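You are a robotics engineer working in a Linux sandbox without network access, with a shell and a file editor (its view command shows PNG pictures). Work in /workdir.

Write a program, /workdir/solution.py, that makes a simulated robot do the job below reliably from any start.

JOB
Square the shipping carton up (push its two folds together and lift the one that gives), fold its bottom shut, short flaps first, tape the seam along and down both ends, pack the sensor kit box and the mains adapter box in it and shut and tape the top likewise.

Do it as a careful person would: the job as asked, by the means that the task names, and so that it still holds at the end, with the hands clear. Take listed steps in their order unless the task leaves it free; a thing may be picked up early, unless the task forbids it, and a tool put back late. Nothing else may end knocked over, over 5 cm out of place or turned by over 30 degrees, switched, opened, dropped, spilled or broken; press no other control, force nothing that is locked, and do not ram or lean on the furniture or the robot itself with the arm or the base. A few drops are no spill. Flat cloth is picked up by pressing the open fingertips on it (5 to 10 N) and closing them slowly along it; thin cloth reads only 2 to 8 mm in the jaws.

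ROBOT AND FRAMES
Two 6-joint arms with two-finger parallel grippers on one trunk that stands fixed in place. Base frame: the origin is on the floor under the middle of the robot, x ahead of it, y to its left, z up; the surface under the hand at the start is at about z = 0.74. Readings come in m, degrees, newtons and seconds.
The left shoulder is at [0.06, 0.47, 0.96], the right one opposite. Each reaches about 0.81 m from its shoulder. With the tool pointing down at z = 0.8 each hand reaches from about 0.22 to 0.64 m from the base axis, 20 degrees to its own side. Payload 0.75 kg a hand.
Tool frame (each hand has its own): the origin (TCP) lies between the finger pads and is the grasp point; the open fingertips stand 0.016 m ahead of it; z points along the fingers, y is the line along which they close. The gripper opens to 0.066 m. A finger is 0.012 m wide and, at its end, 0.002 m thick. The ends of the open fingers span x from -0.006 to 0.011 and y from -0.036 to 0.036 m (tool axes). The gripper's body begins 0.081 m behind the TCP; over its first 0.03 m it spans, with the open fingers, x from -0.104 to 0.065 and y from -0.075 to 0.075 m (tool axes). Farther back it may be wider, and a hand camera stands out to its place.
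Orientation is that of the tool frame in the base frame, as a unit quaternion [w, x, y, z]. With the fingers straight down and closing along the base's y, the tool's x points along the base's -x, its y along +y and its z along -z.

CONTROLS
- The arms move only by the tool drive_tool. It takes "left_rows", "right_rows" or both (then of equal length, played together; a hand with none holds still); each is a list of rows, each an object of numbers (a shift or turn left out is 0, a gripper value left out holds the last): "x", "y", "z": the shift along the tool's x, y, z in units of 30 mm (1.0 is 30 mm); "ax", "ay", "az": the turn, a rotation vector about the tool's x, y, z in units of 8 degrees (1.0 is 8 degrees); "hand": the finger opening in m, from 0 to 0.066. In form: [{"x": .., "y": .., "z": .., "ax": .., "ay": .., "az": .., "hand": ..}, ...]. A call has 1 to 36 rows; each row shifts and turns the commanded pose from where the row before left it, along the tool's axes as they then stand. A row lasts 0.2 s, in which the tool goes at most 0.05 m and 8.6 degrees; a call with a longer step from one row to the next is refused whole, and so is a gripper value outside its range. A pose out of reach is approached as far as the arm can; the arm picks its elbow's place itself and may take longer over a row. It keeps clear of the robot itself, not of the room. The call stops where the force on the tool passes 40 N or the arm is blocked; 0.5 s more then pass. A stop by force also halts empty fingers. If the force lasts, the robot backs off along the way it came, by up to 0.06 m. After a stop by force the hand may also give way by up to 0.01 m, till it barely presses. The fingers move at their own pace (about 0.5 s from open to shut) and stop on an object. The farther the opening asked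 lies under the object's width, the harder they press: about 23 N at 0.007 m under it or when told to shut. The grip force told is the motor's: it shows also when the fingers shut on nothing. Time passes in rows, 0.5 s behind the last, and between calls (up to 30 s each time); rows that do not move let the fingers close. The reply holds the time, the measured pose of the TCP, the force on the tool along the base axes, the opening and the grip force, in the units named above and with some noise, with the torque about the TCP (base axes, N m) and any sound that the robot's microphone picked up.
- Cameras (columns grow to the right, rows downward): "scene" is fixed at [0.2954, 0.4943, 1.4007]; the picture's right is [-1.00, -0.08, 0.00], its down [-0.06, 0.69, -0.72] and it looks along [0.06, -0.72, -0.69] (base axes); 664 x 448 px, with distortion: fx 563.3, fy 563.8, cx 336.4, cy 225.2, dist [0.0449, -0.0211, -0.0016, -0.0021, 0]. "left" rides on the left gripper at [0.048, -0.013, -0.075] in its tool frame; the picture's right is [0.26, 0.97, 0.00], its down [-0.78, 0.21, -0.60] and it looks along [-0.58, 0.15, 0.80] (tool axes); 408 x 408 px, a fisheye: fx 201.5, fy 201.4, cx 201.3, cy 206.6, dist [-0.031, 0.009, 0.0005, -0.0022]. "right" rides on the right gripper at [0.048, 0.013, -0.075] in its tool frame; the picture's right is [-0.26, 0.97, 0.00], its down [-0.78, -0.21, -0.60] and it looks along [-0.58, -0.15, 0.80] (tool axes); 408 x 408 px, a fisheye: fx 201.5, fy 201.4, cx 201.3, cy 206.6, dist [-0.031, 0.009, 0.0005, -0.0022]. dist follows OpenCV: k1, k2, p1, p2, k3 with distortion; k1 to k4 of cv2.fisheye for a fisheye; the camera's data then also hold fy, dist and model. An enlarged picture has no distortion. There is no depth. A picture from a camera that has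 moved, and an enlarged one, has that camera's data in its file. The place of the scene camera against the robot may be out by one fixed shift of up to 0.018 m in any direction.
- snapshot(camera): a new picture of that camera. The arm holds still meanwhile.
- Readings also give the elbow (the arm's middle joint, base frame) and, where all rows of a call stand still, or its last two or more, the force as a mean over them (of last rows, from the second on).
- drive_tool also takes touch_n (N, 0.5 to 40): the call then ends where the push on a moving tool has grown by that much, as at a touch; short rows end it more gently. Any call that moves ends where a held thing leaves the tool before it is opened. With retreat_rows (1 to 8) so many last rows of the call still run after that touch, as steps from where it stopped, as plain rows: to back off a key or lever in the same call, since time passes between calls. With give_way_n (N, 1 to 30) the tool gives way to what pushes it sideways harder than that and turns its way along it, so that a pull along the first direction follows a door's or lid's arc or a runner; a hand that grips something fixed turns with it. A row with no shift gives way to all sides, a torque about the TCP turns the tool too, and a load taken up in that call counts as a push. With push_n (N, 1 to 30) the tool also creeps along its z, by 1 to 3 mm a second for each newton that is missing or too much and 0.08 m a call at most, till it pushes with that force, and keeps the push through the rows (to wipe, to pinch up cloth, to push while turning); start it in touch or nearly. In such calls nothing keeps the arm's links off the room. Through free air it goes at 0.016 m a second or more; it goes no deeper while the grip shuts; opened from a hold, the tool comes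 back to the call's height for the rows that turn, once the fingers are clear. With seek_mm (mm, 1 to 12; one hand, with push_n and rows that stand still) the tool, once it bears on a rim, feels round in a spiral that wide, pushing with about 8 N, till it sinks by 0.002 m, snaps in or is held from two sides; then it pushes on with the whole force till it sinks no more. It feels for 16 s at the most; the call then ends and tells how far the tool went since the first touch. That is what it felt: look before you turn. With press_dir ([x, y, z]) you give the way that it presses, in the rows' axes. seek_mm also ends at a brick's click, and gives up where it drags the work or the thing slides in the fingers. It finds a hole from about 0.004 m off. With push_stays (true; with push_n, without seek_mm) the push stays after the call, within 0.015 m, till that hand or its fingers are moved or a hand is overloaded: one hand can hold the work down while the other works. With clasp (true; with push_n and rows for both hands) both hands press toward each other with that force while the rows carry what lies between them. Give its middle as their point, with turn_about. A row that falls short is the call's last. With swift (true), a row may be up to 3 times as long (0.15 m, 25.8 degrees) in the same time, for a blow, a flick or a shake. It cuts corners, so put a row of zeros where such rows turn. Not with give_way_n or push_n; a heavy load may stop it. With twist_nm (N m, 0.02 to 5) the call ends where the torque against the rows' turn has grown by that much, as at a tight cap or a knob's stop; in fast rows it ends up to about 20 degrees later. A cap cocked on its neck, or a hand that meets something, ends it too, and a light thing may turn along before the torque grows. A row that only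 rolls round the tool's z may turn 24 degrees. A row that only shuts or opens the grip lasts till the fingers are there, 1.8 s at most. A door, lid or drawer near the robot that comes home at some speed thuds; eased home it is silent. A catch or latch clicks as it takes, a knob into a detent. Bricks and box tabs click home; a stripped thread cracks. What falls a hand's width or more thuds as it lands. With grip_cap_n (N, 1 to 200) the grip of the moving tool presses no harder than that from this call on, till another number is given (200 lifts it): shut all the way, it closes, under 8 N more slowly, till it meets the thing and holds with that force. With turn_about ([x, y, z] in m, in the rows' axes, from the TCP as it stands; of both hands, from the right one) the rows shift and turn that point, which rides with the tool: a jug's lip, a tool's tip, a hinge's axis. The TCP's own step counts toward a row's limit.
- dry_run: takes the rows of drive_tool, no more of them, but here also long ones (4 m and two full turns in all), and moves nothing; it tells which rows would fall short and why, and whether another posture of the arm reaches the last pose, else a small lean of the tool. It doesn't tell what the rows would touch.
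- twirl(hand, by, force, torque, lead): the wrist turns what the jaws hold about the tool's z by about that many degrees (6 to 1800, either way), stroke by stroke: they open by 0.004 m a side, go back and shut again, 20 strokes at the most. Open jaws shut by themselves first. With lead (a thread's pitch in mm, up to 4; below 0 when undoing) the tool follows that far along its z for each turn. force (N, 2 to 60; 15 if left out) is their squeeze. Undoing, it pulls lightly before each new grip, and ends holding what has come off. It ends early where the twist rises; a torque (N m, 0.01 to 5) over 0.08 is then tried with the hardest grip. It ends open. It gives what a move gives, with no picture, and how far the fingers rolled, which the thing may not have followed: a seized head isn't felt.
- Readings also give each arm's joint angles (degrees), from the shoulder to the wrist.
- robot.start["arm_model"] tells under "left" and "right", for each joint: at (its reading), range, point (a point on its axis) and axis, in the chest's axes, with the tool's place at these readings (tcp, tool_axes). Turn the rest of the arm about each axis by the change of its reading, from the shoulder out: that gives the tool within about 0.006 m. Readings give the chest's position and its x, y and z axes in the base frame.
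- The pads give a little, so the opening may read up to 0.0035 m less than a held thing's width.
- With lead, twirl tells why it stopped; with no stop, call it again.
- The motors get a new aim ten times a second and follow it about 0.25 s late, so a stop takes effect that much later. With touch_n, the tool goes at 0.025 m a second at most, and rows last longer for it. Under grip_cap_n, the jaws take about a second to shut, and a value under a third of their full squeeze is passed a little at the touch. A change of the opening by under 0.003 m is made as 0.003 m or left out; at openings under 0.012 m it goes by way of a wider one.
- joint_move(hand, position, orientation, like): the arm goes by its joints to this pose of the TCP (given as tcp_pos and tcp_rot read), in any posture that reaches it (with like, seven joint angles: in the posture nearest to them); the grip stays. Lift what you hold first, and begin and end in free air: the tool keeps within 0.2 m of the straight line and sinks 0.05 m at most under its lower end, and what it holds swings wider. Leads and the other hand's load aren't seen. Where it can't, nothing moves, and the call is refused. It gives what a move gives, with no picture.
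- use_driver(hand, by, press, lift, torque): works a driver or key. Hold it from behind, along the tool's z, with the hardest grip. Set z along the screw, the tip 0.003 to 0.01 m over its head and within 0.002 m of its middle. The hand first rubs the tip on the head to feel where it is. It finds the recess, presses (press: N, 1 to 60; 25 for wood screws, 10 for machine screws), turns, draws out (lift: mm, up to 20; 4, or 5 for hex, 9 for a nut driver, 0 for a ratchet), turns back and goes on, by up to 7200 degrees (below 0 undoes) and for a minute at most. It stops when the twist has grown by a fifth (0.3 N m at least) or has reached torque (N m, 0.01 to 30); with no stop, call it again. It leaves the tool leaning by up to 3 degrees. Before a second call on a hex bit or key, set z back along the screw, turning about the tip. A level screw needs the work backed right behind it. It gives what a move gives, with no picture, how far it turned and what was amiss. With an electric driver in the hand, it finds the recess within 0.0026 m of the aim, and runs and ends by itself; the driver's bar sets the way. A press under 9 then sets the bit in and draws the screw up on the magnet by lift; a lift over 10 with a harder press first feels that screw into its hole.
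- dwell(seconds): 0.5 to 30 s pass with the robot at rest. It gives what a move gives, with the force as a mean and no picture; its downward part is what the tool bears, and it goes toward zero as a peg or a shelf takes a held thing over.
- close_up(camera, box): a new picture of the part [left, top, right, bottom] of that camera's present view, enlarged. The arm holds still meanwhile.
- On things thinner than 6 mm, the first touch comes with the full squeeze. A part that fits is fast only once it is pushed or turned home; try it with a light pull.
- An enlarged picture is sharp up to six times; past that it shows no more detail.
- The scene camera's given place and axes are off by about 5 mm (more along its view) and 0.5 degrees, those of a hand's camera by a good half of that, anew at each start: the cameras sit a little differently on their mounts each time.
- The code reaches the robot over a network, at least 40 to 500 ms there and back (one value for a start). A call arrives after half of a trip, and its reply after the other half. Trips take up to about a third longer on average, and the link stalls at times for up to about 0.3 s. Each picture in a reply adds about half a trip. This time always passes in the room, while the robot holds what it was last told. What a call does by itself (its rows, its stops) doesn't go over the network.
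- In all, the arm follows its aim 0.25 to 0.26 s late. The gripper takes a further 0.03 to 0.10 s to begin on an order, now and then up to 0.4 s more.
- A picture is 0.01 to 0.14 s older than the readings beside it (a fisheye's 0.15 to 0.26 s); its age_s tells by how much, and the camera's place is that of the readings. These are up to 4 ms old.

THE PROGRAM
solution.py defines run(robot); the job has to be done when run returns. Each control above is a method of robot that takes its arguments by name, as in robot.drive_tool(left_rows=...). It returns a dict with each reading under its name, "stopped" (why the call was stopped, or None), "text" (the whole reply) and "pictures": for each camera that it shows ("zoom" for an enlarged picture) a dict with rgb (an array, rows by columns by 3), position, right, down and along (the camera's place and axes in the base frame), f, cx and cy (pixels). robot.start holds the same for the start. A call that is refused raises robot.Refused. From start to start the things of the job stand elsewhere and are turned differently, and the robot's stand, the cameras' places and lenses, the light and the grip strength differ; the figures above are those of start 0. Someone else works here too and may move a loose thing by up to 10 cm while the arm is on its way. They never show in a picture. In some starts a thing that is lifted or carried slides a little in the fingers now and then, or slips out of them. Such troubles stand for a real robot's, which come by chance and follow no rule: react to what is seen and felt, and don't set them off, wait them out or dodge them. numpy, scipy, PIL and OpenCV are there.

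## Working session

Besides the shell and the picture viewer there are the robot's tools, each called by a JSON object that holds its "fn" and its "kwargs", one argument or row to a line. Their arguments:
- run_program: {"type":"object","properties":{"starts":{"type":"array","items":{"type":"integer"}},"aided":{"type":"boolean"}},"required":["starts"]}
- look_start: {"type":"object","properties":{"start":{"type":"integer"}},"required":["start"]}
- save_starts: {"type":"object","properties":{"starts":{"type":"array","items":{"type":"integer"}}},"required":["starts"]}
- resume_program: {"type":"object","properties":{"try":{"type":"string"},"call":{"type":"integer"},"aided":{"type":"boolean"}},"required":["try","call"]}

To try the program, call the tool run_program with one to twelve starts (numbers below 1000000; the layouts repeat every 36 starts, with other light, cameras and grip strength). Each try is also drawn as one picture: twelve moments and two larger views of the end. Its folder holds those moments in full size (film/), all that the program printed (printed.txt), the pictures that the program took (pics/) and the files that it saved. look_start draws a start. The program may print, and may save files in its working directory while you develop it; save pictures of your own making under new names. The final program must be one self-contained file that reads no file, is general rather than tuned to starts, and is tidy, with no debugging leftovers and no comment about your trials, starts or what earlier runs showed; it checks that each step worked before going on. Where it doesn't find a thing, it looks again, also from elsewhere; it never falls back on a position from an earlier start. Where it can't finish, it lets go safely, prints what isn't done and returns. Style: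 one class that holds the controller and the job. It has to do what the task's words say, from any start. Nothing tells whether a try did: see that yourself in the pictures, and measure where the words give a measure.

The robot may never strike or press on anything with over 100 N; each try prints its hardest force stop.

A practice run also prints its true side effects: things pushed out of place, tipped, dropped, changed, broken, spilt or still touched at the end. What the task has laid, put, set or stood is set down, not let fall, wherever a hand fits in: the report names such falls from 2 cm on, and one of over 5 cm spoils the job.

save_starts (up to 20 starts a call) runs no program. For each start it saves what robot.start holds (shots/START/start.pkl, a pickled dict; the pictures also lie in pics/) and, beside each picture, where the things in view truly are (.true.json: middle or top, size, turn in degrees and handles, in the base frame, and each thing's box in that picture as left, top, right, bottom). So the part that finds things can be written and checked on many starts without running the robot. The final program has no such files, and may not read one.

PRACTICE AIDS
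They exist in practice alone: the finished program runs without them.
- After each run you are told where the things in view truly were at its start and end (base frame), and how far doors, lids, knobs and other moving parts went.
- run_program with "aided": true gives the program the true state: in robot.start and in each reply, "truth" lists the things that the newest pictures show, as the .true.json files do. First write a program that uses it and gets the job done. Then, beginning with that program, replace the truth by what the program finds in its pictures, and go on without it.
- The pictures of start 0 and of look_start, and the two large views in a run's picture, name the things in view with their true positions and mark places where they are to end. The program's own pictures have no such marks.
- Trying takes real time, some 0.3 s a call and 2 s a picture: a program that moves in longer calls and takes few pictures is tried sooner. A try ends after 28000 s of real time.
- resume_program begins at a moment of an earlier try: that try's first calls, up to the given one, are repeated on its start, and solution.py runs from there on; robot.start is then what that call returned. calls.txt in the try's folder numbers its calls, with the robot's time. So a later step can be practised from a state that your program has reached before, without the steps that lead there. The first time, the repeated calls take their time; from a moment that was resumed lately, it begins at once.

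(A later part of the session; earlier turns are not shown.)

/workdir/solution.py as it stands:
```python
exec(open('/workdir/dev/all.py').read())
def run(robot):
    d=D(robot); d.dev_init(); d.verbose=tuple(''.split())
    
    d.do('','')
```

```bash
cd /workdir && wc -l src/*.py dev/*.py && cat go.sh && cat dev/all.py && cat src/a_geom.py src/c_arm.py
```

```text
   154 src/a_geom.py
   249 src/b_see.py
   321 src/c_arm.py
   185 src/d_sight.py
   466 src/e_job.py
   223 src/f_tape.py
    34 dev/aid.py
    15 dev/all.py
     2 dev/fake.py
    76 dev/harness.py
    16 dev/layouts.py
   236 dev/lib.py
    47 dev/offline.py
    26 dev/vis.py
  2050 total
#!/bin/bash
# go.sh SRC FIRST UPTO [verbose] [pre python] [post python]
cat > /workdir/solution.py <<F
exec(open('/workdir/dev/all.py').read())
def run(robot):
    d=D(robot); d.dev_init(${1:+'$1'}); d.verbose=tuple('$4'.split())
    $5
    d.do('$2','$3')
    $6
F
mkdir -p /workdir/hist; cat /workdir/src/*.py > /workdir/hist/$(date +%d%H%M%S).py
for f in ('src/a_geom','src/b_see','src/c_arm','src/d_sight','src/e_job','src/f_tape','dev/harness','dev/aid'): exec(compile(open(f'/workdir/{f}.py').read(),f'/workdir/{f}.py','exec'))
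import traceback
NAMES='survey parkA parkK popped stood shut1 taped1 flipped A K shut2 taped2'.split()
class D(Aid,DevMixin,Tape):
    def do(d,first=None,upto=None):
        "first = first step to run"
        S=list(zip(NAMES,d.steps()))
        try:
            for n,(what,f) in S[NAMES.index(first) if first else 0:NAMES.index(upto)+1 if upto else None]:
                if not d.succeeds(what,f): print('GAVE UP',n); break
                d.mark(n)
            else:
                if not upto: d.stand_by(*HANDS); print('ALL DONE')
        except Exception: print(''.join(traceback.format_exc().splitlines(True)[-9:]))
        d.save()
from contextlib import suppress
from functools import partial
from itertools import cycle, product

import numpy as np
import cv2
from scipy.linalg import block_diag
from scipy.spatial.transform import Rotation

X, Y, Z = np.eye(3)
HANDS = ("left", "right")
SIDE = {"left": 1, "right": -1}

# The arm: link lengths (m), joint ranges (degrees) and the fingertips' lead over the TCP.
ELBOW = np.array([0.0596, 0.0, 0.3])
FOREARM, HAND, TIP = 0.3, 0.1998, 0.016
JOINTS = [0, 1, 3, 4, 5, 6]
LOW = np.array([-175.0, -104, 2, -175, -105, -175]) + 2
HIGH = np.array([175.0, 70, 178, 175, 126, 175]) - 2
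STIFFNESS = np.array([45.0, 230, 200, 60, 45, 10.5])
LAG = np.array([0.2, 0.55, 0.42, 0.1, 0.2, 0.3])
SAG = np.array([0.0, 0.35, 0.3, 0.3, 0.0, -0.3])
TABLE, DECK = 0.74, 0.833

# The carton's frame: x along the seam to the robot's left, y across it to the near side, origin amid the walls.
LONG, WIDE, LOW_HINGE, HIGH_HINGE, FLAP, SKIN = 0.107, 0.0765, 0.0465, 0.0505, 0.075, 0.002
FLAPS = {"left": X, "right": -X, "near": Y, "far": -Y}
MIDDLE_HEIGHT = {"lying": TABLE + WIDE + SKIN, "inverted": TABLE + HIGH_HINGE + FLAP, "upright": TABLE + HIGH_HINGE + SKIN}
KIT, ADAPTER, GUN, PACK = "sensor kit box", "mains adapter box", "tape gun", "flat carton"
BOXES = {ADAPTER: np.array([0.082, 0.05, 0.04]), KIT: np.array([0.11, 0.054, 0.04])}
BOX_BALLS = np.array([(along, 0, 0, 0.032) for along in (-0.03, 0, 0.03)])

# The tape gun's frame: origin amid its handle, x towards the roller, z along the roller's axle.
GUN_HEIGHT = TABLE + 0.029
GRASP, ROLL, ROLLER = np.array([(0.038, 0, -0.003), (0.1255, 0.027, 0), (0.23, -0.033, 0)])
GUN_BALLS = np.array([(-0.045, 0, 0, 0.022), (-0.005, 0, 0, 0.022), (*ROLL, 0.062),
                      (0.19, -0.02, 0, 0.033), (0.226, -0.028, 0, 0.028)])


class Trouble(Exception):
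    """A step that could not be done."""


def require(condition, trouble):
    if not condition:
        raise Trouble(trouble)


def vec(*values):
    return np.array(values, float)


def unit(v):
    return np.asarray(v, float) / np.linalg.norm(v)


def wrap(degrees, period=360):
    return (degrees + period / 2) % period - period / 2


def turn(axis, degrees):
    """Rotation matrices about base axis 0, 1 or 2, for one angle or an array of them."""
    a = np.radians(degrees)
    R = np.zeros(np.shape(a) + (3, 3))
    i, j = (axis + 1) % 3, (axis + 2) % 3
    R[..., axis, axis] = 1
    R[..., i, i] = R[..., j, j] = np.cos(a)
    R[..., j, i] = np.sin(a)
    R[..., i, j] = -np.sin(a)
    return R


def rotvec(R):
    return Rotation.from_matrix(R).as_rotvec()


def rotation(v):
    return Rotation.from_rotvec(v).as_matrix()


def heading(degrees):
    return turn(2, degrees)[:, 0]


def bearing(v):
    return float(np.degrees(np.arctan2(v[1], v[0])))


def aim(yaw, pitch, roll=0):
    """Tool axes: pointing along `yaw`, `pitch` below the level; at roll 0 the camera bracket is on top."""
    return turn(2, yaw) @ turn(1, 90 + pitch) @ turn(2, roll)


def tips_at(point, R):
    """The tool pose that puts the fingertips at a point."""
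    return np.asarray(point, float) - TIP * R[:, 2], R


def blend(a, b, t):
    return a[0] + (b[0] - a[0]) * t, rotation(rotvec(b[1] @ a[1].T) * t) @ a[1]


def block(centre, size, R=np.eye(3)):
    """A cuboid to keep clear of."""
    return np.asarray(centre, float), np.asarray(size, float) / 2, R


def gap_to(solid, points):
    centre, half, R = solid
    d = np.abs((points - centre) @ R) - half
    return np.linalg.norm(np.maximum(d, 0), axis=-1) + np.minimum(d.max(axis=-1), 0)


def steps(a, b, shift, degrees, whole=True):
    """How many steps of at most this shift and turn lead from one pose to another."""
    angle = np.degrees(np.arccos(np.clip((np.sum(a[1] * b[1]) - 1) / 2, -1, 1)))
    count = max(np.linalg.norm(b[0] - a[0]) / shift, angle / degrees)
    return max(1, int(np.ceil(count))) if whole else count


def between(poses):
    """The poses with others filled in between them."""
    filled = [poses[0]]
    for a, b in zip(poses, poses[1:]):
        parts = steps(a, b, 0.04, 12)
        filled += [blend(a, b, (k + 1) / parts) for k in range(parts)]
    return filled


def flap_frame(name, angle):
    """In the carton's frame: the middle of an upper flap's hinge, and its axes along, away from and off the hinge."""
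    out, a = FLAPS[name], np.radians(angle)
    hinge = out * (LONG, WIDE, 0) + Z * (LOW_HINGE if out[0] else HIGH_HINGE)
    return hinge, np.column_stack([np.cross(Z, out), Z * np.cos(a) - out * np.sin(a), out * np.cos(a) + Z * np.sin(a)])


GUN_TOOL = aim(0, 51, 180)
# Opening the flat carton: the angle of its short walls, and the push along them (N).
OPENING = [(11, 6), (11, 9), (11, 12), (25, 11), (40, 9), (55, 7), (72, 6), (92, 6), (108, 6), (124, 5), (108, 5), (92, 4)]
SHORT_FOLD = (0, 25, 50, 75, 100, 122)
# How a box goes in: its middle along the seam and over the table, and how far the hand leans to the left.
SET_DOWN = {ADAPTER: [(-0.03, 0.22, 18), (-0.035, 0.08, 18), (-0.052, 0.045, 18)],
            KIT: [(-0.015, 0.22, 14), (0, 0.13, 5), (0.015, 0.08, 0), (0.015, 0.047, 0), (0, 0.044, 0), (0, 0.028, 0)]}
# The roller's way: its axle along the seam and up, the gun's lean ahead, and the push along the seam and up (N).
TAPE_ON = [(-0.16, -0.012, -20, 0, 0), (-0.135, -0.012, -20, 0, 0), (-0.1213, -0.012, -20, 2.5, 0), (-0.1213, 0.05, -20, 2.5, 1.5),
           (-0.1213, 0.069, -20, 0.5, 1.5), (-0.105, 0.07, -15, 1, 0), (-0.095, 0.0648, -10, 1, -5), (-0.06, 0.0648, 0, 1, -6),
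           (-0.02, 0.0648, 15, 1, -6)]
TAPE_OFF = [(0.07, 0.0648, 28, 0.5, -5), (0.097, 0.0648, 38, 0, -4), (0.111, 0.065, 46, 0, -2), (0.1218, 0.054, 53, -1, -1),
            (0.1213, 0.047, 58, -4.5, 0), (0.1213, 0.035, 62, -4.5, 0), (0.1213, 0.016, 62, -4.5, 0)]
TAPE_CUT = [(0.1213, 0.007, 62, -4.5, 0), (0.1213, 0.008, 52, -4, 0), (0.1213, 0.009, 44, -4, 0), (0.1213, 0.009, 37, -3, 0)]
TAPE_CLEAR = [(0.155, 0.014, 38, 0, 0), (0.15, 0.09, 25, 0, 0), (-0.08, 0.11, 0, 0, 0)]
# Where else to look for the carton: changes of its x, y and yaw, the least first.
NEARBY = sorted(product((0, 0.045, -0.045, 0.09, -0.09), (0, 0.045, -0.045, 0.09, -0.09), (0, 22, -22)),
                key=lambda move: np.hypot(*move[:2]) + 0.002 * abs(move[2]))
class Arms:
    def __init__(self, robot):
        self.robot = robot
        self.state = robot.start
        self.shoulder = {h: vec(0.06, 0.47 * SIDE[h], 0.96) for h in HANDS}
        self.offset = {h: np.zeros(6) for h in HANDS}
        self.command = {h: self.reading(h)[1] for h in HANDS}
        self.in_step = {h: False for h in HANDS}
        self.target = {h: self.joints(h) for h in HANDS}
        self.bias = {h: np.zeros(6) for h in HANDS}
        self.trend = {h: np.zeros(6) for h in HANDS}
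        self.push = {h: np.zeros(3) for h in HANDS}
        self.working_point = {h: TIP * Z for h in HANDS}
        self.solids = {"deck": block((-0.13, 0, DECK - 0.2), (0.6, 1.6, 0.4))}
        self.held = {}
        self.heard = ""
        self.random = np.random.default_rng(0)

    # ---- readings

    def call(self, name, **arguments):
        reply = getattr(self.robot, name)(**arguments)
        if "left_tcp_pos" in reply:
            self.state = reply
        self.heard += reply["text"].partition("heard:")[2].partition("\n")[0]
        return reply

    def reading(self, hand):
        """The joint angles and the tool's pose as the motors tell them."""
        w, x, y, z = self.state[hand + "_tcp_rot"]
        pose = vec(*self.state[hand + "_tcp_pos"]), Rotation.from_quat([x, y, z, w]).as_matrix()
        return vec(*self.state[hand + "_joint angles"])[JOINTS], pose

    def corrected(self, hand, q, pose):
        """The tool's true pose at a reading, by the joint offsets that the calibration has found."""
        (p0, R0), (p1, R1) = self.forward(hand, q), self.forward(hand, q + self.offset[hand])
        return pose[0] + p1 - p0, R1 @ R0.T @ pose[1]

    def pose(self, hand):
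        return self.corrected(hand, *self.reading(hand))

    def tips(self, hand):
        p, R = self.pose(hand)
        return p + TIP * R[:, 2]

    def joints(self, hand):
        return self.reading(hand)[0] + self.offset[hand]

    def opening(self, hand):
        return self.state[hand + "_grip_width"]

    def has_lost(self, hand):
        return hand in self.held and self.opening(hand) < self.held[hand]["width"] - 0.006

    def goal(self, hand):
        return self.forward(hand, self.target[hand])

    # ---- kinematics

    def links(self, hand, q):
        """Elbow, wrist, TCP, tool axes and joint axes for one set of joint angles or an array of them."""
        q = np.asarray(q, float)
        s = -SIDE[hand]
        R1 = turn(2, s * q[..., 0])
        R2 = R1 @ turn(1, q[..., 1])
        R3 = R2 @ turn(1, q[..., 2])
        R4 = R3 @ turn(2, s * q[..., 3])
        R = R4 @ turn(1, q[..., 4]) @ turn(2, s * q[..., 5])
        elbow = self.shoulder[hand] + R2 @ ELBOW
        wrist = elbow + FOREARM * R3[..., 2]
        axes = [s * R1[..., 2], R1[..., 1], R1[..., 1], s * R3[..., 2], R4[..., 1], s * R[..., 2]]
        return elbow, wrist, wrist + HAND * R[..., 2], R, axes

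    def forward(self, hand, q):
        return self.links(hand, q)[2:4]

    def levers(self, hand, q, point):
        """For each joint, its axis and how far it shifts a point of the tool per radian."""
        elbow, wrist, tcp, R, axes = self.links(hand, q)
        pivots = np.array([self.shoulder[hand]] * 2 + [elbow] + [wrist] * 3)
        return np.array(axes), np.cross(axes, tcp + R @ point - pivots)

    def yielding(self, hand, q, force):
        """How far the soft joints give (degrees) when the hand's working point presses with a force."""
        return np.degrees(self.levers(hand, q, self.working_point[hand])[1] @ force / STIFFNESS)

    def spare(self, hand, q):
        """How many degrees joint angles keep from the joints' limits and from a straight wrist or elbow."""
        q = q - self.offset[hand]
        return min((q - LOW).min(), (HIGH - q).min(), np.abs(q[..., 4]).min() - 8, (q[..., 2].min() - 21) / 2.5)

    def inverse(self, hand, pose, bend):
        """Joint angles for a pose with the wrist bent to the side `bend` (+1 or -1); None if out of reach."""
        p, R = pose
        s = -SIDE[hand]
        w = p - HAND * R[:, 2] - self.shoulder[hand]
        upper, lean = np.linalg.norm(ELBOW), np.arctan2(ELBOW[0], ELBOW[2])
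        c = (w @ w - upper ** 2 - FOREARM ** 2) / (2 * upper * FOREARM)
        if abs(c) > 0.99:
            return None
        e = np.arccos(c)
        q2 = np.arctan2(np.hypot(w[0], w[1]), w[2]) - np.arctan2(FOREARM * np.sin(e), upper + FOREARM * c) - lean
        M = (turn(2, bearing(w)) @ turn(1, np.degrees(q2 + e + lean))).T @ R
        q = np.degrees([s * np.arctan2(w[1], w[0]), q2, e + lean,
                        s * np.arctan2(bend * M[1, 2], bend * M[0, 2]),
                        bend * np.arccos(np.clip(M[2, 2], -1, 1)),
                        s * np.arctan2(bend * M[2, 1], -bend * M[2, 0])])
        return q if self.spare(hand, q) >= 0 else None

    def follow(self, hand, poses, bend):
        """Joint angles along a row of close poses; None if the wrist would jump or a pose is out of reach."""
        path = []
        for pose in poses:
            q = self.inverse(hand, pose, bend)
            if q is None or (path and np.abs(q - path[-1]).max() > 60):
                return None
            path.append(q)

    # ---- keeping clear

    def spheres(self, hand, q, width=None, loaded=True):
        """Balls that cover the hand, its load and the arm: centres (..., n, 3) and radii."""
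        y = (self.opening(hand) if width is None else width) / 2
        fingers = [(0, s * (y + out), z, r) for s in (-1, 1)
                   for out, z, r in ((0.001, 0.009, 0.007), (0.004, -0.008, 0.011), (0.008, -0.03, 0.017),
                                     (0.012, -0.058, 0.024))]
        body = [(0, -0.056, -0.092, 0.021), (0, 0.056, -0.092, 0.021), (0, 0, -0.1, 0.035),
                (0.047, -0.013 * SIDE[hand], -0.088, 0.02), (-0.08, 0, -0.1, 0.028), (-0.05, 0, -0.125, 0.028),
                (0, 0, -0.15, 0.035)]
        local = np.vstack([fingers, body, *([self.held[hand]["balls"]] if loaded and hand in self.held else [])])
        elbow, wrist, tcp, R, _ = self.links(hand, q)
        tool = tcp[..., None, :] + np.einsum("...ij,nj->...ni", R, local[:, :3])
        arm = [wrist + (elbow - wrist) * t for t in np.linspace(0, 1, 6)]
        arm += [elbow + (self.shoulder[hand] - elbow) * t for t in (0.25, 0.5, 0.75, 1)]
        return np.concatenate([tool, np.stack(arm, -2)], -2), np.r_[local[:, 3], [0.038] * 6, [0.05] * 4]

    def clearance(self, hand, q, ignore=(), width=None):
        """The least distance of the arm at each set of joint angles from the known things and from the robot."""
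        points, radii = self.spheres(hand, q, width, "load" not in ignore)
        low = slice(8 * ("table" in ignore), -2)
        gaps = [(points[..., low, 2] - TABLE - radii[low]).min(-1)]
        gaps += [(gap_to(solid, points) - radii).min(-1) for name, solid in self.solids.items() if name not in ignore]
        pairs = [(points[..., 8:-10, :], radii[8:-10], points[..., -8:, :], radii[-8:] - 0.02)]
        if "mate" not in ignore:
            mate = HANDS[hand == "left"]
            pairs.append((points, radii, *self.spheres(mate, self.target[mate])))
        for a, ra, b, rb in pairs:
            apart = np.linalg.norm(a[..., :, None, :] - b[..., None, :, :], axis=-1) - ra[:, None] - rb
            gaps.append(apart.min((-1, -2)))
        return np.min(gaps, axis=0)

    def choose(self, options, ignore=(), width=None):
        """Of (hand, poses, merit) options, the one that its arm goes through most freely: hand, poses, bend, score."""
        best = None, None, None, 0
        for hand, way, merit in sorted(options, key=lambda option: -option[2]):
            for bend in (1, -1) if 12 * merit > best[3] else ():
                path = self.follow(hand, between(way), bend)
                if path is not None:
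                    gap = self.clearance(hand, path, ["mate", *ignore], width).min()
                    detour = np.abs(path[0] - self.target[hand]).max() / 4000
                    score = min(self.spare(hand, path) + 2, 1000 * gap, 12) * merit * (1 - detour)
                    if score > best[3]:
                        best = hand, way, bend, score
        return best

    def route(self, hand, end):
        """Corners in joint space from where the arm is to `end`, clear of everything known."""
        start = self.target[hand]
        weight = vec(1.0, 1.0, 0.8, 0.4, 0.5, 0.25)
        ends = self.clearance(hand, np.array([start, end]))

        def free(a, b):
            q = np.linspace(a, b, int(np.abs((b - a) * weight).max() / 1.5) + 2)
            need = 0.04
            for at, gap in zip((start, end), ends):
                need = np.minimum(need, gap - 0.002 + 0.001 * np.linalg.norm((q - at) * weight, axis=1))
            return np.all(self.clearance(hand, q) >= need)

        if free(start, end):
            return [start, end]
        trees = [[(start, None)], [(end, None)]]
        for attempt in range(1500):
            mine, theirs = trees[attempt % 2], trees[1 - attempt % 2]
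            base = mine[self.random.integers(len(mine))][0]
            q = base + self.random.normal(0, 12, 6) / weight + vec(0, -6, -3, 0, 0, 0)
            q = np.clip(q, np.maximum(LOW, vec(-40, -70, 20, -175, -105, -175)), HIGH)
            near = min(mine, key=lambda node: np.linalg.norm((node[0] - q) * weight))
            if not free(near[0], q):
                continue
            mine.append((q, near))
            near = min(theirs, key=lambda node: np.linalg.norm((node[0] - q) * weight))
            if free(q, near[0]):
                halves = []
                for node in (mine[-1], near)[::1 - 2 * (attempt % 2)]:
                    halves.append([])
                    while node:
                        halves[-1].append(node[0])
                        node = node[1]
                corners = halves[0][::-1] + halves[1]
                for _ in range(40):
                    i = self.random.integers(1, len(corners) - 1) if len(corners) > 2 else 0
                    for share in (1, 0.5, 0.2) if i else ():
                        q = corners[i] + share * ((corners[i - 1] + corners[i + 1]) / 2 - corners[i])
                        if free(corners[i - 1], q) and free(q, corners[i + 1]):
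                            corners[i:i + 1] = [] if share == 1 else [q]
                            break
                return corners
        raise Trouble(f"no clear way for the {hand} arm")

    # ---- moving

    def play(self, paths, grip=None, push=None, **options):
        """Run joint paths of equal length. `push` gives the force that a hand is to press with by the end."""
        count = len(next(iter(paths.values())))
        poses = {}
        for h, path in paths.items():
            forces = np.linspace(self.push[h], (push or {}).get(h, self.push[h]), count + 1)[1:]
            aims = []
            for q, force in zip(path, forces):
                self.trend[h] = np.clip(self.trend[h] + (q - self.target[h]) / 0.15, -1, 1)
                self.target[h], self.push[h] = q, force
                aims.append(q - self.offset[h] + self.bias[h] + LAG * self.trend[h] - SAG + self.yielding(h, q, force))
            poses[h] = [self.command[h]] + list(zip(*self.forward(h, np.clip(aims, LOW - 1.5, HIGH + 1.5))))
        rows = {h: [] for h in paths}
        for i in range(count):
            parts = max(steps(poses[h][i], poses[h][i + 1], 0.048, 8.4) for h in paths)
            for h in paths:
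                for k in range(parts):
                    (p0, R0), (p, R) = (blend(poses[h][i], poses[h][i + 1], t / parts) for t in (k, k + 1))
                    step = np.r_[R0.T @ (p - p0) / 0.03, np.degrees(rotvec(R0.T @ R)) / 8]
                    rows[h].append(dict(zip(("x", "y", "z", "ax", "ay", "az"), step.tolist())))
        for h in paths:
            self.command[h] = poses[h][-1]
            if grip and h in grip:
                rows[h][0]["hand"] = float(grip[h])
        for first in range(0, len(rows[h]), 36):
            reply = self.call("drive_tool", **{h + "_rows": rows[h][first:first + 36] for h in rows}, **options)
            if reply["stopped"]:
                for h in paths:
                    self.command[h], self.target[h] = self.reading(h)[1], self.joints(h)
                    self.bias[h], self.push[h], self.in_step[h] = np.zeros(6), np.zeros(3), False
                raise Trouble(f"the arm stopped: {reply['stopped']}")
            for h in paths:
                self.in_step[h] &= "out of reach" not in reply["text"]
                if self.has_lost(h):
                    raise Trouble(f"the {self.held[h]['name']} has slipped out")

    def go(self, pace=0.025, grip=None, push=None, **ways):
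        """Move each named hand in straight lines through a pose or a list of poses, `pace` m a row."""
        ways = {h: [self.goal(h)] + ([way] if isinstance(way, tuple) else list(way)) for h, way in ways.items()}
        poses = {h: [way[0]] for h, way in ways.items()}
        for i in range(max(map(len, ways.values())) - 1):
            legs = {h: (way[min(i, len(way) - 1)], way[min(i + 1, len(way) - 1)]) for h, way in ways.items()}
            parts = max(steps(*leg, pace, min(7, 400 * pace)) for leg in legs.values())
            for h, leg in legs.items():
                poses[h] += [blend(*leg, (k + 1) / parts) for k in range(parts)]
        paths = {h: self.follow(h, poses[h][1:], np.sign(self.target[h][4])) for h in ways}
        if any(path is None for path in paths.values()):
            raise Trouble("a move lies out of reach")
        self.play(paths, grip, push)

    def shift(self, pace=0.025, grip=None, **moves):
        """Move hands by vectors, ending any push."""
        self.go(pace, grip, {h: np.zeros(3) for h in moves},
                **{h: (self.goal(h)[0] + move, self.goal(h)[1]) for h, move in moves.items()})

    def approach(self, *choices, grip=None, exactly=True):
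        """Take hands through free air to the first poses of their chosen ways, and give the ways by hand."""
        for hand, way, bend, _ in choices:
            if hand is None:
                raise Trouble("no hand can reach")
            self.swing(hand, self.inverse(hand, way[0], bend), grip)
        if exactly:
            self.settle(*(choice[0] for choice in choices))
        return {choice[0]: choice[1] for choice in choices}

    def swing(self, hand, end, grip=None):
        corners, path = self.route(hand, end), []
        for a, b in zip(corners, corners[1:]):
            fine = list(zip(*self.forward(hand, np.linspace(a, b, 21))))
            parts = max(20 * max(steps(p, q, 0.04, 7.5, whole=False) for p, q in zip(fine, fine[1:])),
                        np.abs(b - a).max() / 8)
            path += list(np.linspace(a, b, int(parts * (1.5 if hand in self.held else 1)) + 2)[1:])
        self.bias[hand] = np.zeros(6)
        self.play({hand: path}, None if grip is None else {hand: grip}, {hand: np.zeros(3)})
        if not self.in_step[hand]:
            p, R = self.command[hand]
            x, y, z, w = Rotation.from_matrix(R).as_quat().tolist()
            with suppress(self.robot.Refused):
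                self.call("joint_move", hand=hand, position=p.tolist(), orientation=[w, x, y, z],
                          like=list(self.state[hand + "_joint angles"]))
                self.in_step[hand] = True

    def settle(self, *hands, within=0.002):
        """Take out what the soft joints lag behind their aim, in free air."""
        for _ in range(4):
            off = [h for h in hands if np.linalg.norm(self.pose(h)[0] - self.goal(h)[0]) > within]
            if not off:
                break
            for h in off:
                short = self.target[h] - self.joints(h)
                self.bias[h] = np.clip(self.bias[h] + 0.7 * short, -2, 2)
                self.trend[h] = np.clip(self.trend[h] + short / 0.2, -1, 1)
            self.play({h: [self.target[h]] * 2 for h in off})

    def grip(self, **widths):
        self.call("drive_tool", **{h + "_rows": [{"hand": float(w)}] for h, w in widths.items()})

    def release(self, hand, width=0.066):
        self.grip(**{hand: width})
        self.held.pop(hand, None)
        self.working_point[hand] = TIP * Z

    def back_off(self):
        """Draw both hands back and up from whatever they touch, as far as they can go."""
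        for h in HANDS:
            if self.tips(h)[2] < TABLE + 0.22:
                for move in (-0.03 * self.goal(h)[1][:, 2], 0.03 * Z, 0.03 * Z):
                    with suppress(Trouble):
                        self.shift(0.012, **{h: move})
```

```bash
cd /workdir && cat src/b_see.py
```

```text
# ---- seeing: a view is a hand camera's picture; a shape is a thing's faces and the dark lines on it

def pixels(view, points):
    """Where points show in a fisheye view."""
    c = (points - view["position"]) @ view["axes"].T
    r = np.hypot(c[..., 0], c[..., 1]) + 1e-9
    a = np.arctan2(r, c[..., 2])
    scale = a * np.polyval([*view["dist"][::-1], 1], a * a) / r
    return np.stack([view["cx"] + view["f"] * c[..., 0] * scale, view["cy"] + view["fy"] * c[..., 1] * scale], -1)


def sample(view, uv):
    """The colours at an array of picture places."""
    flat = uv.reshape(-1, uv.shape[-2], 2).astype(np.float32)
    colours = cv2.remap(view["colour"], flat, None, cv2.INTER_LINEAR, borderMode=cv2.BORDER_REPLICATE)
    return colours.reshape(*uv.shape[:-1], 3)


def in_sight(view, points):
    """Which points lie within the view and behind no part of the robot."""
    ray = points - view["position"]
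    far = np.linalg.norm(ray, axis=-1, keepdims=True)
    ray = ray / far
    seen = ray @ view["axes"][2] > np.cos(np.radians(55))
    centres, radii = view["robot"]
    offsets = centres - view["position"]
    along = ray @ offsets.T
    hidden = (np.sum(offsets ** 2, 1) - along ** 2 < radii ** 2) & (along > 0) & (along < far)
    return seen & ~hidden.any(-1)


def behind(faces, eye, points):
    """Which points a face hides; a face is a parallelogram, given by its corners."""
    corner, a, b = faces[:, 0], faces[:, 1] - faces[:, 0], faces[:, 3] - faces[:, 0]
    ray = points - eye
    matrix = np.stack(np.broadcast_arrays(a, b, -ray[:, None]), -1) + 1e-9 * np.eye(3)
    u, v, t = np.moveaxis(np.linalg.solve(matrix, np.broadcast_to(eye - corner, matrix.shape[:-1])[..., None])[..., 0], -1, 0)
    ahead = (1 - t) * np.linalg.norm(ray, axis=1)[:, None]
    return ((abs(u - 0.5) < 0.51) & (abs(v - 0.5) < 0.51) & (t > 0) & (ahead > 0.004)).any(1)


def plate(corner, a, b):
    return [corner, corner + a, corner + a + b, corner + b]


def sides(outline):
    return [(outline[i - 1], outline[i]) for i in range(len(outline))]


def cuboid(centre, size, R):
    """A cuboid's top and side faces, and its edges."""
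    low = plate(centre - R @ size / 2, R[:, 0] * size[0], R[:, 1] * size[1])
    up = R[:, 2] * size[2]
    top = [p + up for p in low]
    return [top] + [plate(p, q - p, up) for p, q in sides(low)], sides(top) + sides(low) + list(zip(low, top))


def edge_marks(view, ends, dark, reach):
    """For short stretches of outline: their normals, and the offsets and strengths of the best edges beside them."""
    tangent = ends[:, 1] - ends[:, 0]
    normal = tangent[:, ::-1] * (-1, 1) / np.linalg.norm(tangent, axis=1)[:, None]
    line = ends[:, None, 0] + tangent[:, None] * np.linspace(0.05, 0.95, 9)[:, None]
    offsets = np.arange(-reach - 3, reach + 3.1, 0.5)
    profile = sample(view, line[:, :, None] + normal[:, None, None] * offsets[:, None]).mean(1)
    profile /= profile.mean(1, keepdims=True)
    step = profile[:, 8:-4] - profile[:, 4:-8]
    light = profile.mean(-1)
    ridge = np.maximum(np.minimum(light[:, 12:], light[:, :-12]) - light[:, 6:-6], 0)
    strength = np.where(dark[:, None], ridge, np.sqrt(step.mean(-1) ** 2 + 4 * step.var(-1)))
    before, middle, after = strength[:, :-2], strength[:, 1:-1], strength[:, 2:]
    peaks = np.where((middle > before) & (middle >= after), middle, 0)
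    place = offsets[7:-7] + 0.25 * np.clip((after - before) / (2 * middle - before - after + 1e-9), -1, 1)
    best = np.argsort(-peaks, axis=1)[:, :6]
    height = np.take_along_axis(peaks, best, 1) ** 2
    return normal, np.take_along_axis(place, best, 1), height / (height + 0.04 ** 2)


def outline(views, shape, values):
    """A shape's faces, edges and which of those are dark lines, for each view.

    The last values are six for each view: by how much its hand is turned about the tips (degrees) and shifted."""
    faces, edges, lines = shape(values[:-6 * len(views)])
    dark = np.arange(len(edges) + len(lines)) >= len(edges)
    return [[view["tips"] + (np.array(part) - view["tips"] - error[3:]) @ rotation(np.radians(error[:3]))
             for part in (faces, edges + lines)] + [dark]
            for view, error in zip(views, values[-6 * len(views):].reshape(-1, 6))]


def edge_terms(view, faces, edges, dark, nudged, reach):
    """The edges found beside the visible outline, and how far each of the nudged outlines moves towards them."""
    parts = np.clip(np.linalg.norm(np.diff(pixels(view, edges), axis=1), axis=-1)[:, 0] / 12, 1, 25).astype(int)
    which = np.repeat(np.arange(len(edges)), parts)
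    shares = np.concatenate([(np.arange(n)[:, None] + (0, 1, 0.5)) / n for n in parts])[..., None]
    spots = edges[which, :1] * (1 - shares) + edges[which, 1:] * shares
    uv = pixels(view, spots)
    keep = in_sight(view, spots).all(1) & ~behind(faces, view["position"], spots[:, 2])
    keep &= np.linalg.norm(uv[:, 1] - uv[:, 0], axis=1) > 3
    if not keep.any():
        return np.zeros((0, len(nudged))), np.zeros((0, 6)), np.zeros((0, 6))
    which, shares, uv = which[keep], shares[keep, 2], uv[keep]
    normal, place, weight = edge_marks(view, uv, dark[which], reach)
    moved = pixels(view, nudged[:, which, 0] * (1 - shares) + nudged[:, which, 1] * shares) - uv[:, 2]
    if 'DRAW' in globals(): view['drawn'] = uv, normal
    return np.sum(moved * normal, -1).T, place, weight


def align(views, shape, prior, scatter, reaches=(20, 8, 4)):
    """Fit a shape to the edges in some views, from prior values and their covariance.

    Gives the fitted values, their covariance and the share of the outline that was found."""
    count = len(prior)
    root = np.linalg.cholesky(scatter + 1e-14 * np.eye(count))
    x, random = np.zeros(count), np.random.default_rng(0)
    for reach in reaches:
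        nudged = [outline(views, shape, prior + root @ (x + nudge)) for nudge in 0.01 * np.eye(count)]
        terms = [edge_terms(view, *lines, np.array([other[i][1] for other in nudged]), reach)
                 for i, (view, lines) in enumerate(zip(views, outline(views, shape, prior + root @ x)))]
        J, place, weight = map(np.concatenate, zip(*terms))
        if len(J) < 8:
            return prior, scatter, 0.0
        J = J / 0.01
        tries = random.normal(size=(60, count))
        tries *= (np.linspace(0, 1, 60) * np.minimum(1.5, reach / np.abs(tries @ J.T).max(1)))[:, None]
        for blur in np.geomspace(reach / 5, 0.9, 10):
            match = weight * np.exp(-0.5 * ((place - (tries @ J.T)[..., None]) / blur) ** 2)
            trust = match / (match.sum(-1, keepdims=True) + 0.15) / (3 * blur ** 2)
            firmness = (J.T * trust.sum(-1)[:, None]) @ J + np.eye(count)
            tries = np.linalg.solve(firmness, ((trust * place).sum(-1) @ J - x)[..., None])[..., 0]
        found = match.max(-1)
        best = np.argmax(np.log(found + 0.15).sum(1) / 3 - 0.5 * np.sum((x + tries) ** 2, 1))
        x = x + tries[best]
    if 'DRAW' in globals(): DRAW(views, [len(t[0]) for t in terms], J @ tries[best], found[best])
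    return prior + root @ x, root @ np.linalg.inv(firmness[best]) @ root.T, found[best].mean()


def finger_shape(p, R):
    corners = np.array([(0.0137, 0.0443, -0.008), (0.0091, 0.0331, 0.016), (-0.0002, 0.0323, 0.016),
                        (-0.0129, 0.0357, -0.02)])
    edges = [edge for s in (-1, 1) for edge in sides(p + (corners * (1, s, 1)) @ R.T)[1:]]
    return lambda v: ([plate(p + R[:, 2], X, Y)], edges, [])


def box_shape(name, floor, screens):
    def shape(v):
        faces, edges = cuboid(vec(v[0], v[1], floor + BOXES[name][2] / 2), BOXES[name], turn(2, v[2]))
        return [*faces, *screens], edges, []
    return shape


def gun_shape(p, G):
    def ring(centre, radius, count):
        return sides(p + (centre + radius * turn(2, np.linspace(0, 360, count, endpoint=False))[:, :, 0]) @ G.T)
    faces, edges = cuboid(p, vec(0.129, 0.0212, 0.028), G)
    edges += ring(ROLL + 0.026 * Z, 0.054, 30) + ring(ROLLER + 0.027 * Z, 0.0125, 8)
    return faces, edges, ring(ROLL + 0.026 * Z, 0.0368, 24)


def pack_shape(v):
    """The flat carton: its outline, the slots between the upper layer's flaps, and their creases."""
    def at(along, across):
        height = TABLE + np.interp(along, (-0.18, -0.03), (0.007, 0.0135))
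        return vec(v[0], v[1], height) + turn(2, v[2]) @ vec(along, across, 0)
    edges = [(at(-0.1808, -0.1237), at(-0.1808, 0.1237)), (at(0.1804, -0.127), at(0.1804, 0.127))]
    lines = []
    for s in (-1, 1):
        edges += [(at(-0.1808, s * 0.1237), at(-0.0295, s * 0.1237)), (at(-0.0295, s * 0.127), at(0.1804, s * 0.127))]
        lines += [(at(-0.0295, s * 0.053), at(-0.0295, s * 0.12)), (at(-0.0295, s * 0.0513), at(0.1804, s * 0.0513)),
                  (at(-0.0295, s * 0.047), at(-0.1808, s * 0.047))]
    return [plate(vec(0, 0, TABLE), X, Y)], edges, lines


def carton_frame(stance, x, y, yaw, shear=0.0):
    """The carton's middle and its axes, which are skew by `shear` degrees while it is not square."""
    skew = np.column_stack([X, heading(90 - shear), Z])
    if stance == "lying":
        return vec(x, y, TABLE + SKIN + WIDE * skew[1, 1]), turn(2, yaw) @ turn(0, -90) @ skew
    return vec(x, y, MIDDLE_HEIGHT[stance]), turn(2, yaw) @ skew


def carton_shape(stance):
    """The opened carton, from its x, y, yaw and shear and the angles of its upper flaps."""
    def shape(v):
        centre, C = carton_frame(stance, *v[:4])
        faces, edges = [], []
        for (name, out), angle in zip(FLAPS.items(), v[4:]):
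            hinge, (along, away, off) = flap_frame(name, angle)[0], flap_frame(name, angle)[1].T
            half = abs(along @ (LONG, WIDE, 0))
            depth = 2 * hinge[2] + (SKIN if stance == "upright" else FLAP)
            wall = plate(hinge + out * SKIN - along * (half + SKIN), 2 * along * (half + SKIN), -Z * depth)
            flap = plate(hinge + off * SKIN / 2 - along * (half - 0.003), 2 * along * (half - 0.003), away * FLAP)
            faces += [wall, flap]
            edges += sides(wall)[2:] + sides(flap)
        return centre + np.array(faces) @ C.T, list(centre + np.array(edges) @ C.T), []
    return shape


# Colours as log brightness, log red/green and log green/blue against the table's wood: their middle and their spread.
COLOURS = {PACK: ((-0.05, 0.06, 0.08), (0.25, 0.05, 0.06)), KIT: ((0.22, -0.11, -0.23), (0.2, 0.08, 0.08)),
           ADAPTER: ((-0.13, -0.65, -0.26), (0.3, 0.25, 0.12)), GUN: ((-0.45, 0.82, -0.14), (0.35, 0.25, 0.15)),
           "table": ((-0.2, 0.02, 0.03), (0.5, 0.09, 0.11))}
CELL = 0.005
GRID = np.stack(np.meshgrid(np.arange(0.05, 0.9, CELL), np.arange(-0.8, 0.65, CELL), [0.0], indexing="ij"), -1)[:, :, 0]


def tints(view, points):
    return np.log(sample(view, pixels(view, points))) @ np.array([[1 / 3, 1, 0], [1 / 3, -1, 1], [1 / 3, 0, -1]])


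def chart(view, name, height):
    """A view laid onto a level plane: how much each cell has a thing's colour, and which cells show."""
    points = GRID + Z * height
    tint, seen = tints(view, points), in_sight(view, points)
    wood = tint[seen & (abs(tint[..., 1] - 0.15) < 0.15) & (abs(tint[..., 2] - 0.28) < 0.2)]
    if len(wood) < 200:
        return np.zeros(seen.shape), np.zeros_like(seen)
    wood = wood[wood[:, 0] > np.percentile(wood[:, 0], 40)]
    middle, spread = COLOURS[name]
    return np.exp(-0.5 * np.sum(((tint - np.median(wood, 0) - middle) / spread) ** 2, -1)) * seen, seen


def footprint(name, points, margin=0.0):
    """Which points, in a thing's own frame, lie on its coloured top or within a margin of it."""
    def within(half):
        return np.all(abs(points[..., :2]) < np.add(half, margin), -1)
    if name == GUN:
        return within((0.065, 0.011)) | (np.linalg.norm(points - ROLL, axis=-1) < 0.036 + margin)
    return within((0.18, 0.125) if name == PACK else BOXES[name][:2] / 2)


def candidates(views, name, height, count=3):
    """The places (x, y, yaw) where a thing's colour and outline stand out most, and by how much."""
    match, seen = np.sum([chart(view, name, height) for view in views], 0)
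    layers = np.dstack([match / np.maximum(seen, 1), seen > 0]).astype(np.float32)
    span = np.arange(-50, 51) * CELL
    patch = np.stack(np.meshgrid(span, span, [0.0], indexing="ij"), -1)[:, :, 0]
    yaws, scores = np.arange(0, 360 if name == GUN else 180, 6), []
    for yaw in yaws:
        core, inside, around = (footprint(name, patch @ turn(2, yaw), margin) for margin in (-0.03, 0, 0.025))
        means = []
        for mask in (inside & ~core, around & ~inside):
            sums = cv2.filter2D(layers, -1, (mask / mask.sum()).astype(np.float32), borderType=cv2.BORDER_CONSTANT)
            means.append((sums[..., 0] / np.maximum(sums[..., 1], 0.05), sums[..., 1]))
        scores.append((means[0][0] - means[1][0]) * np.sqrt(np.clip(np.minimum(means[0][1], means[1][1]), 0, 1)))
    scores, found = np.array(scores), []
    for _ in range(count):
        k, i, j = np.unravel_index(scores.argmax(), scores.shape)
        found.append((vec(*GRID[i, j, :2], yaws[k]), scores[k, i, j]))
        scores[:, np.linalg.norm(GRID - GRID[i, j], axis=-1) < 0.04] = -1
    return found
```

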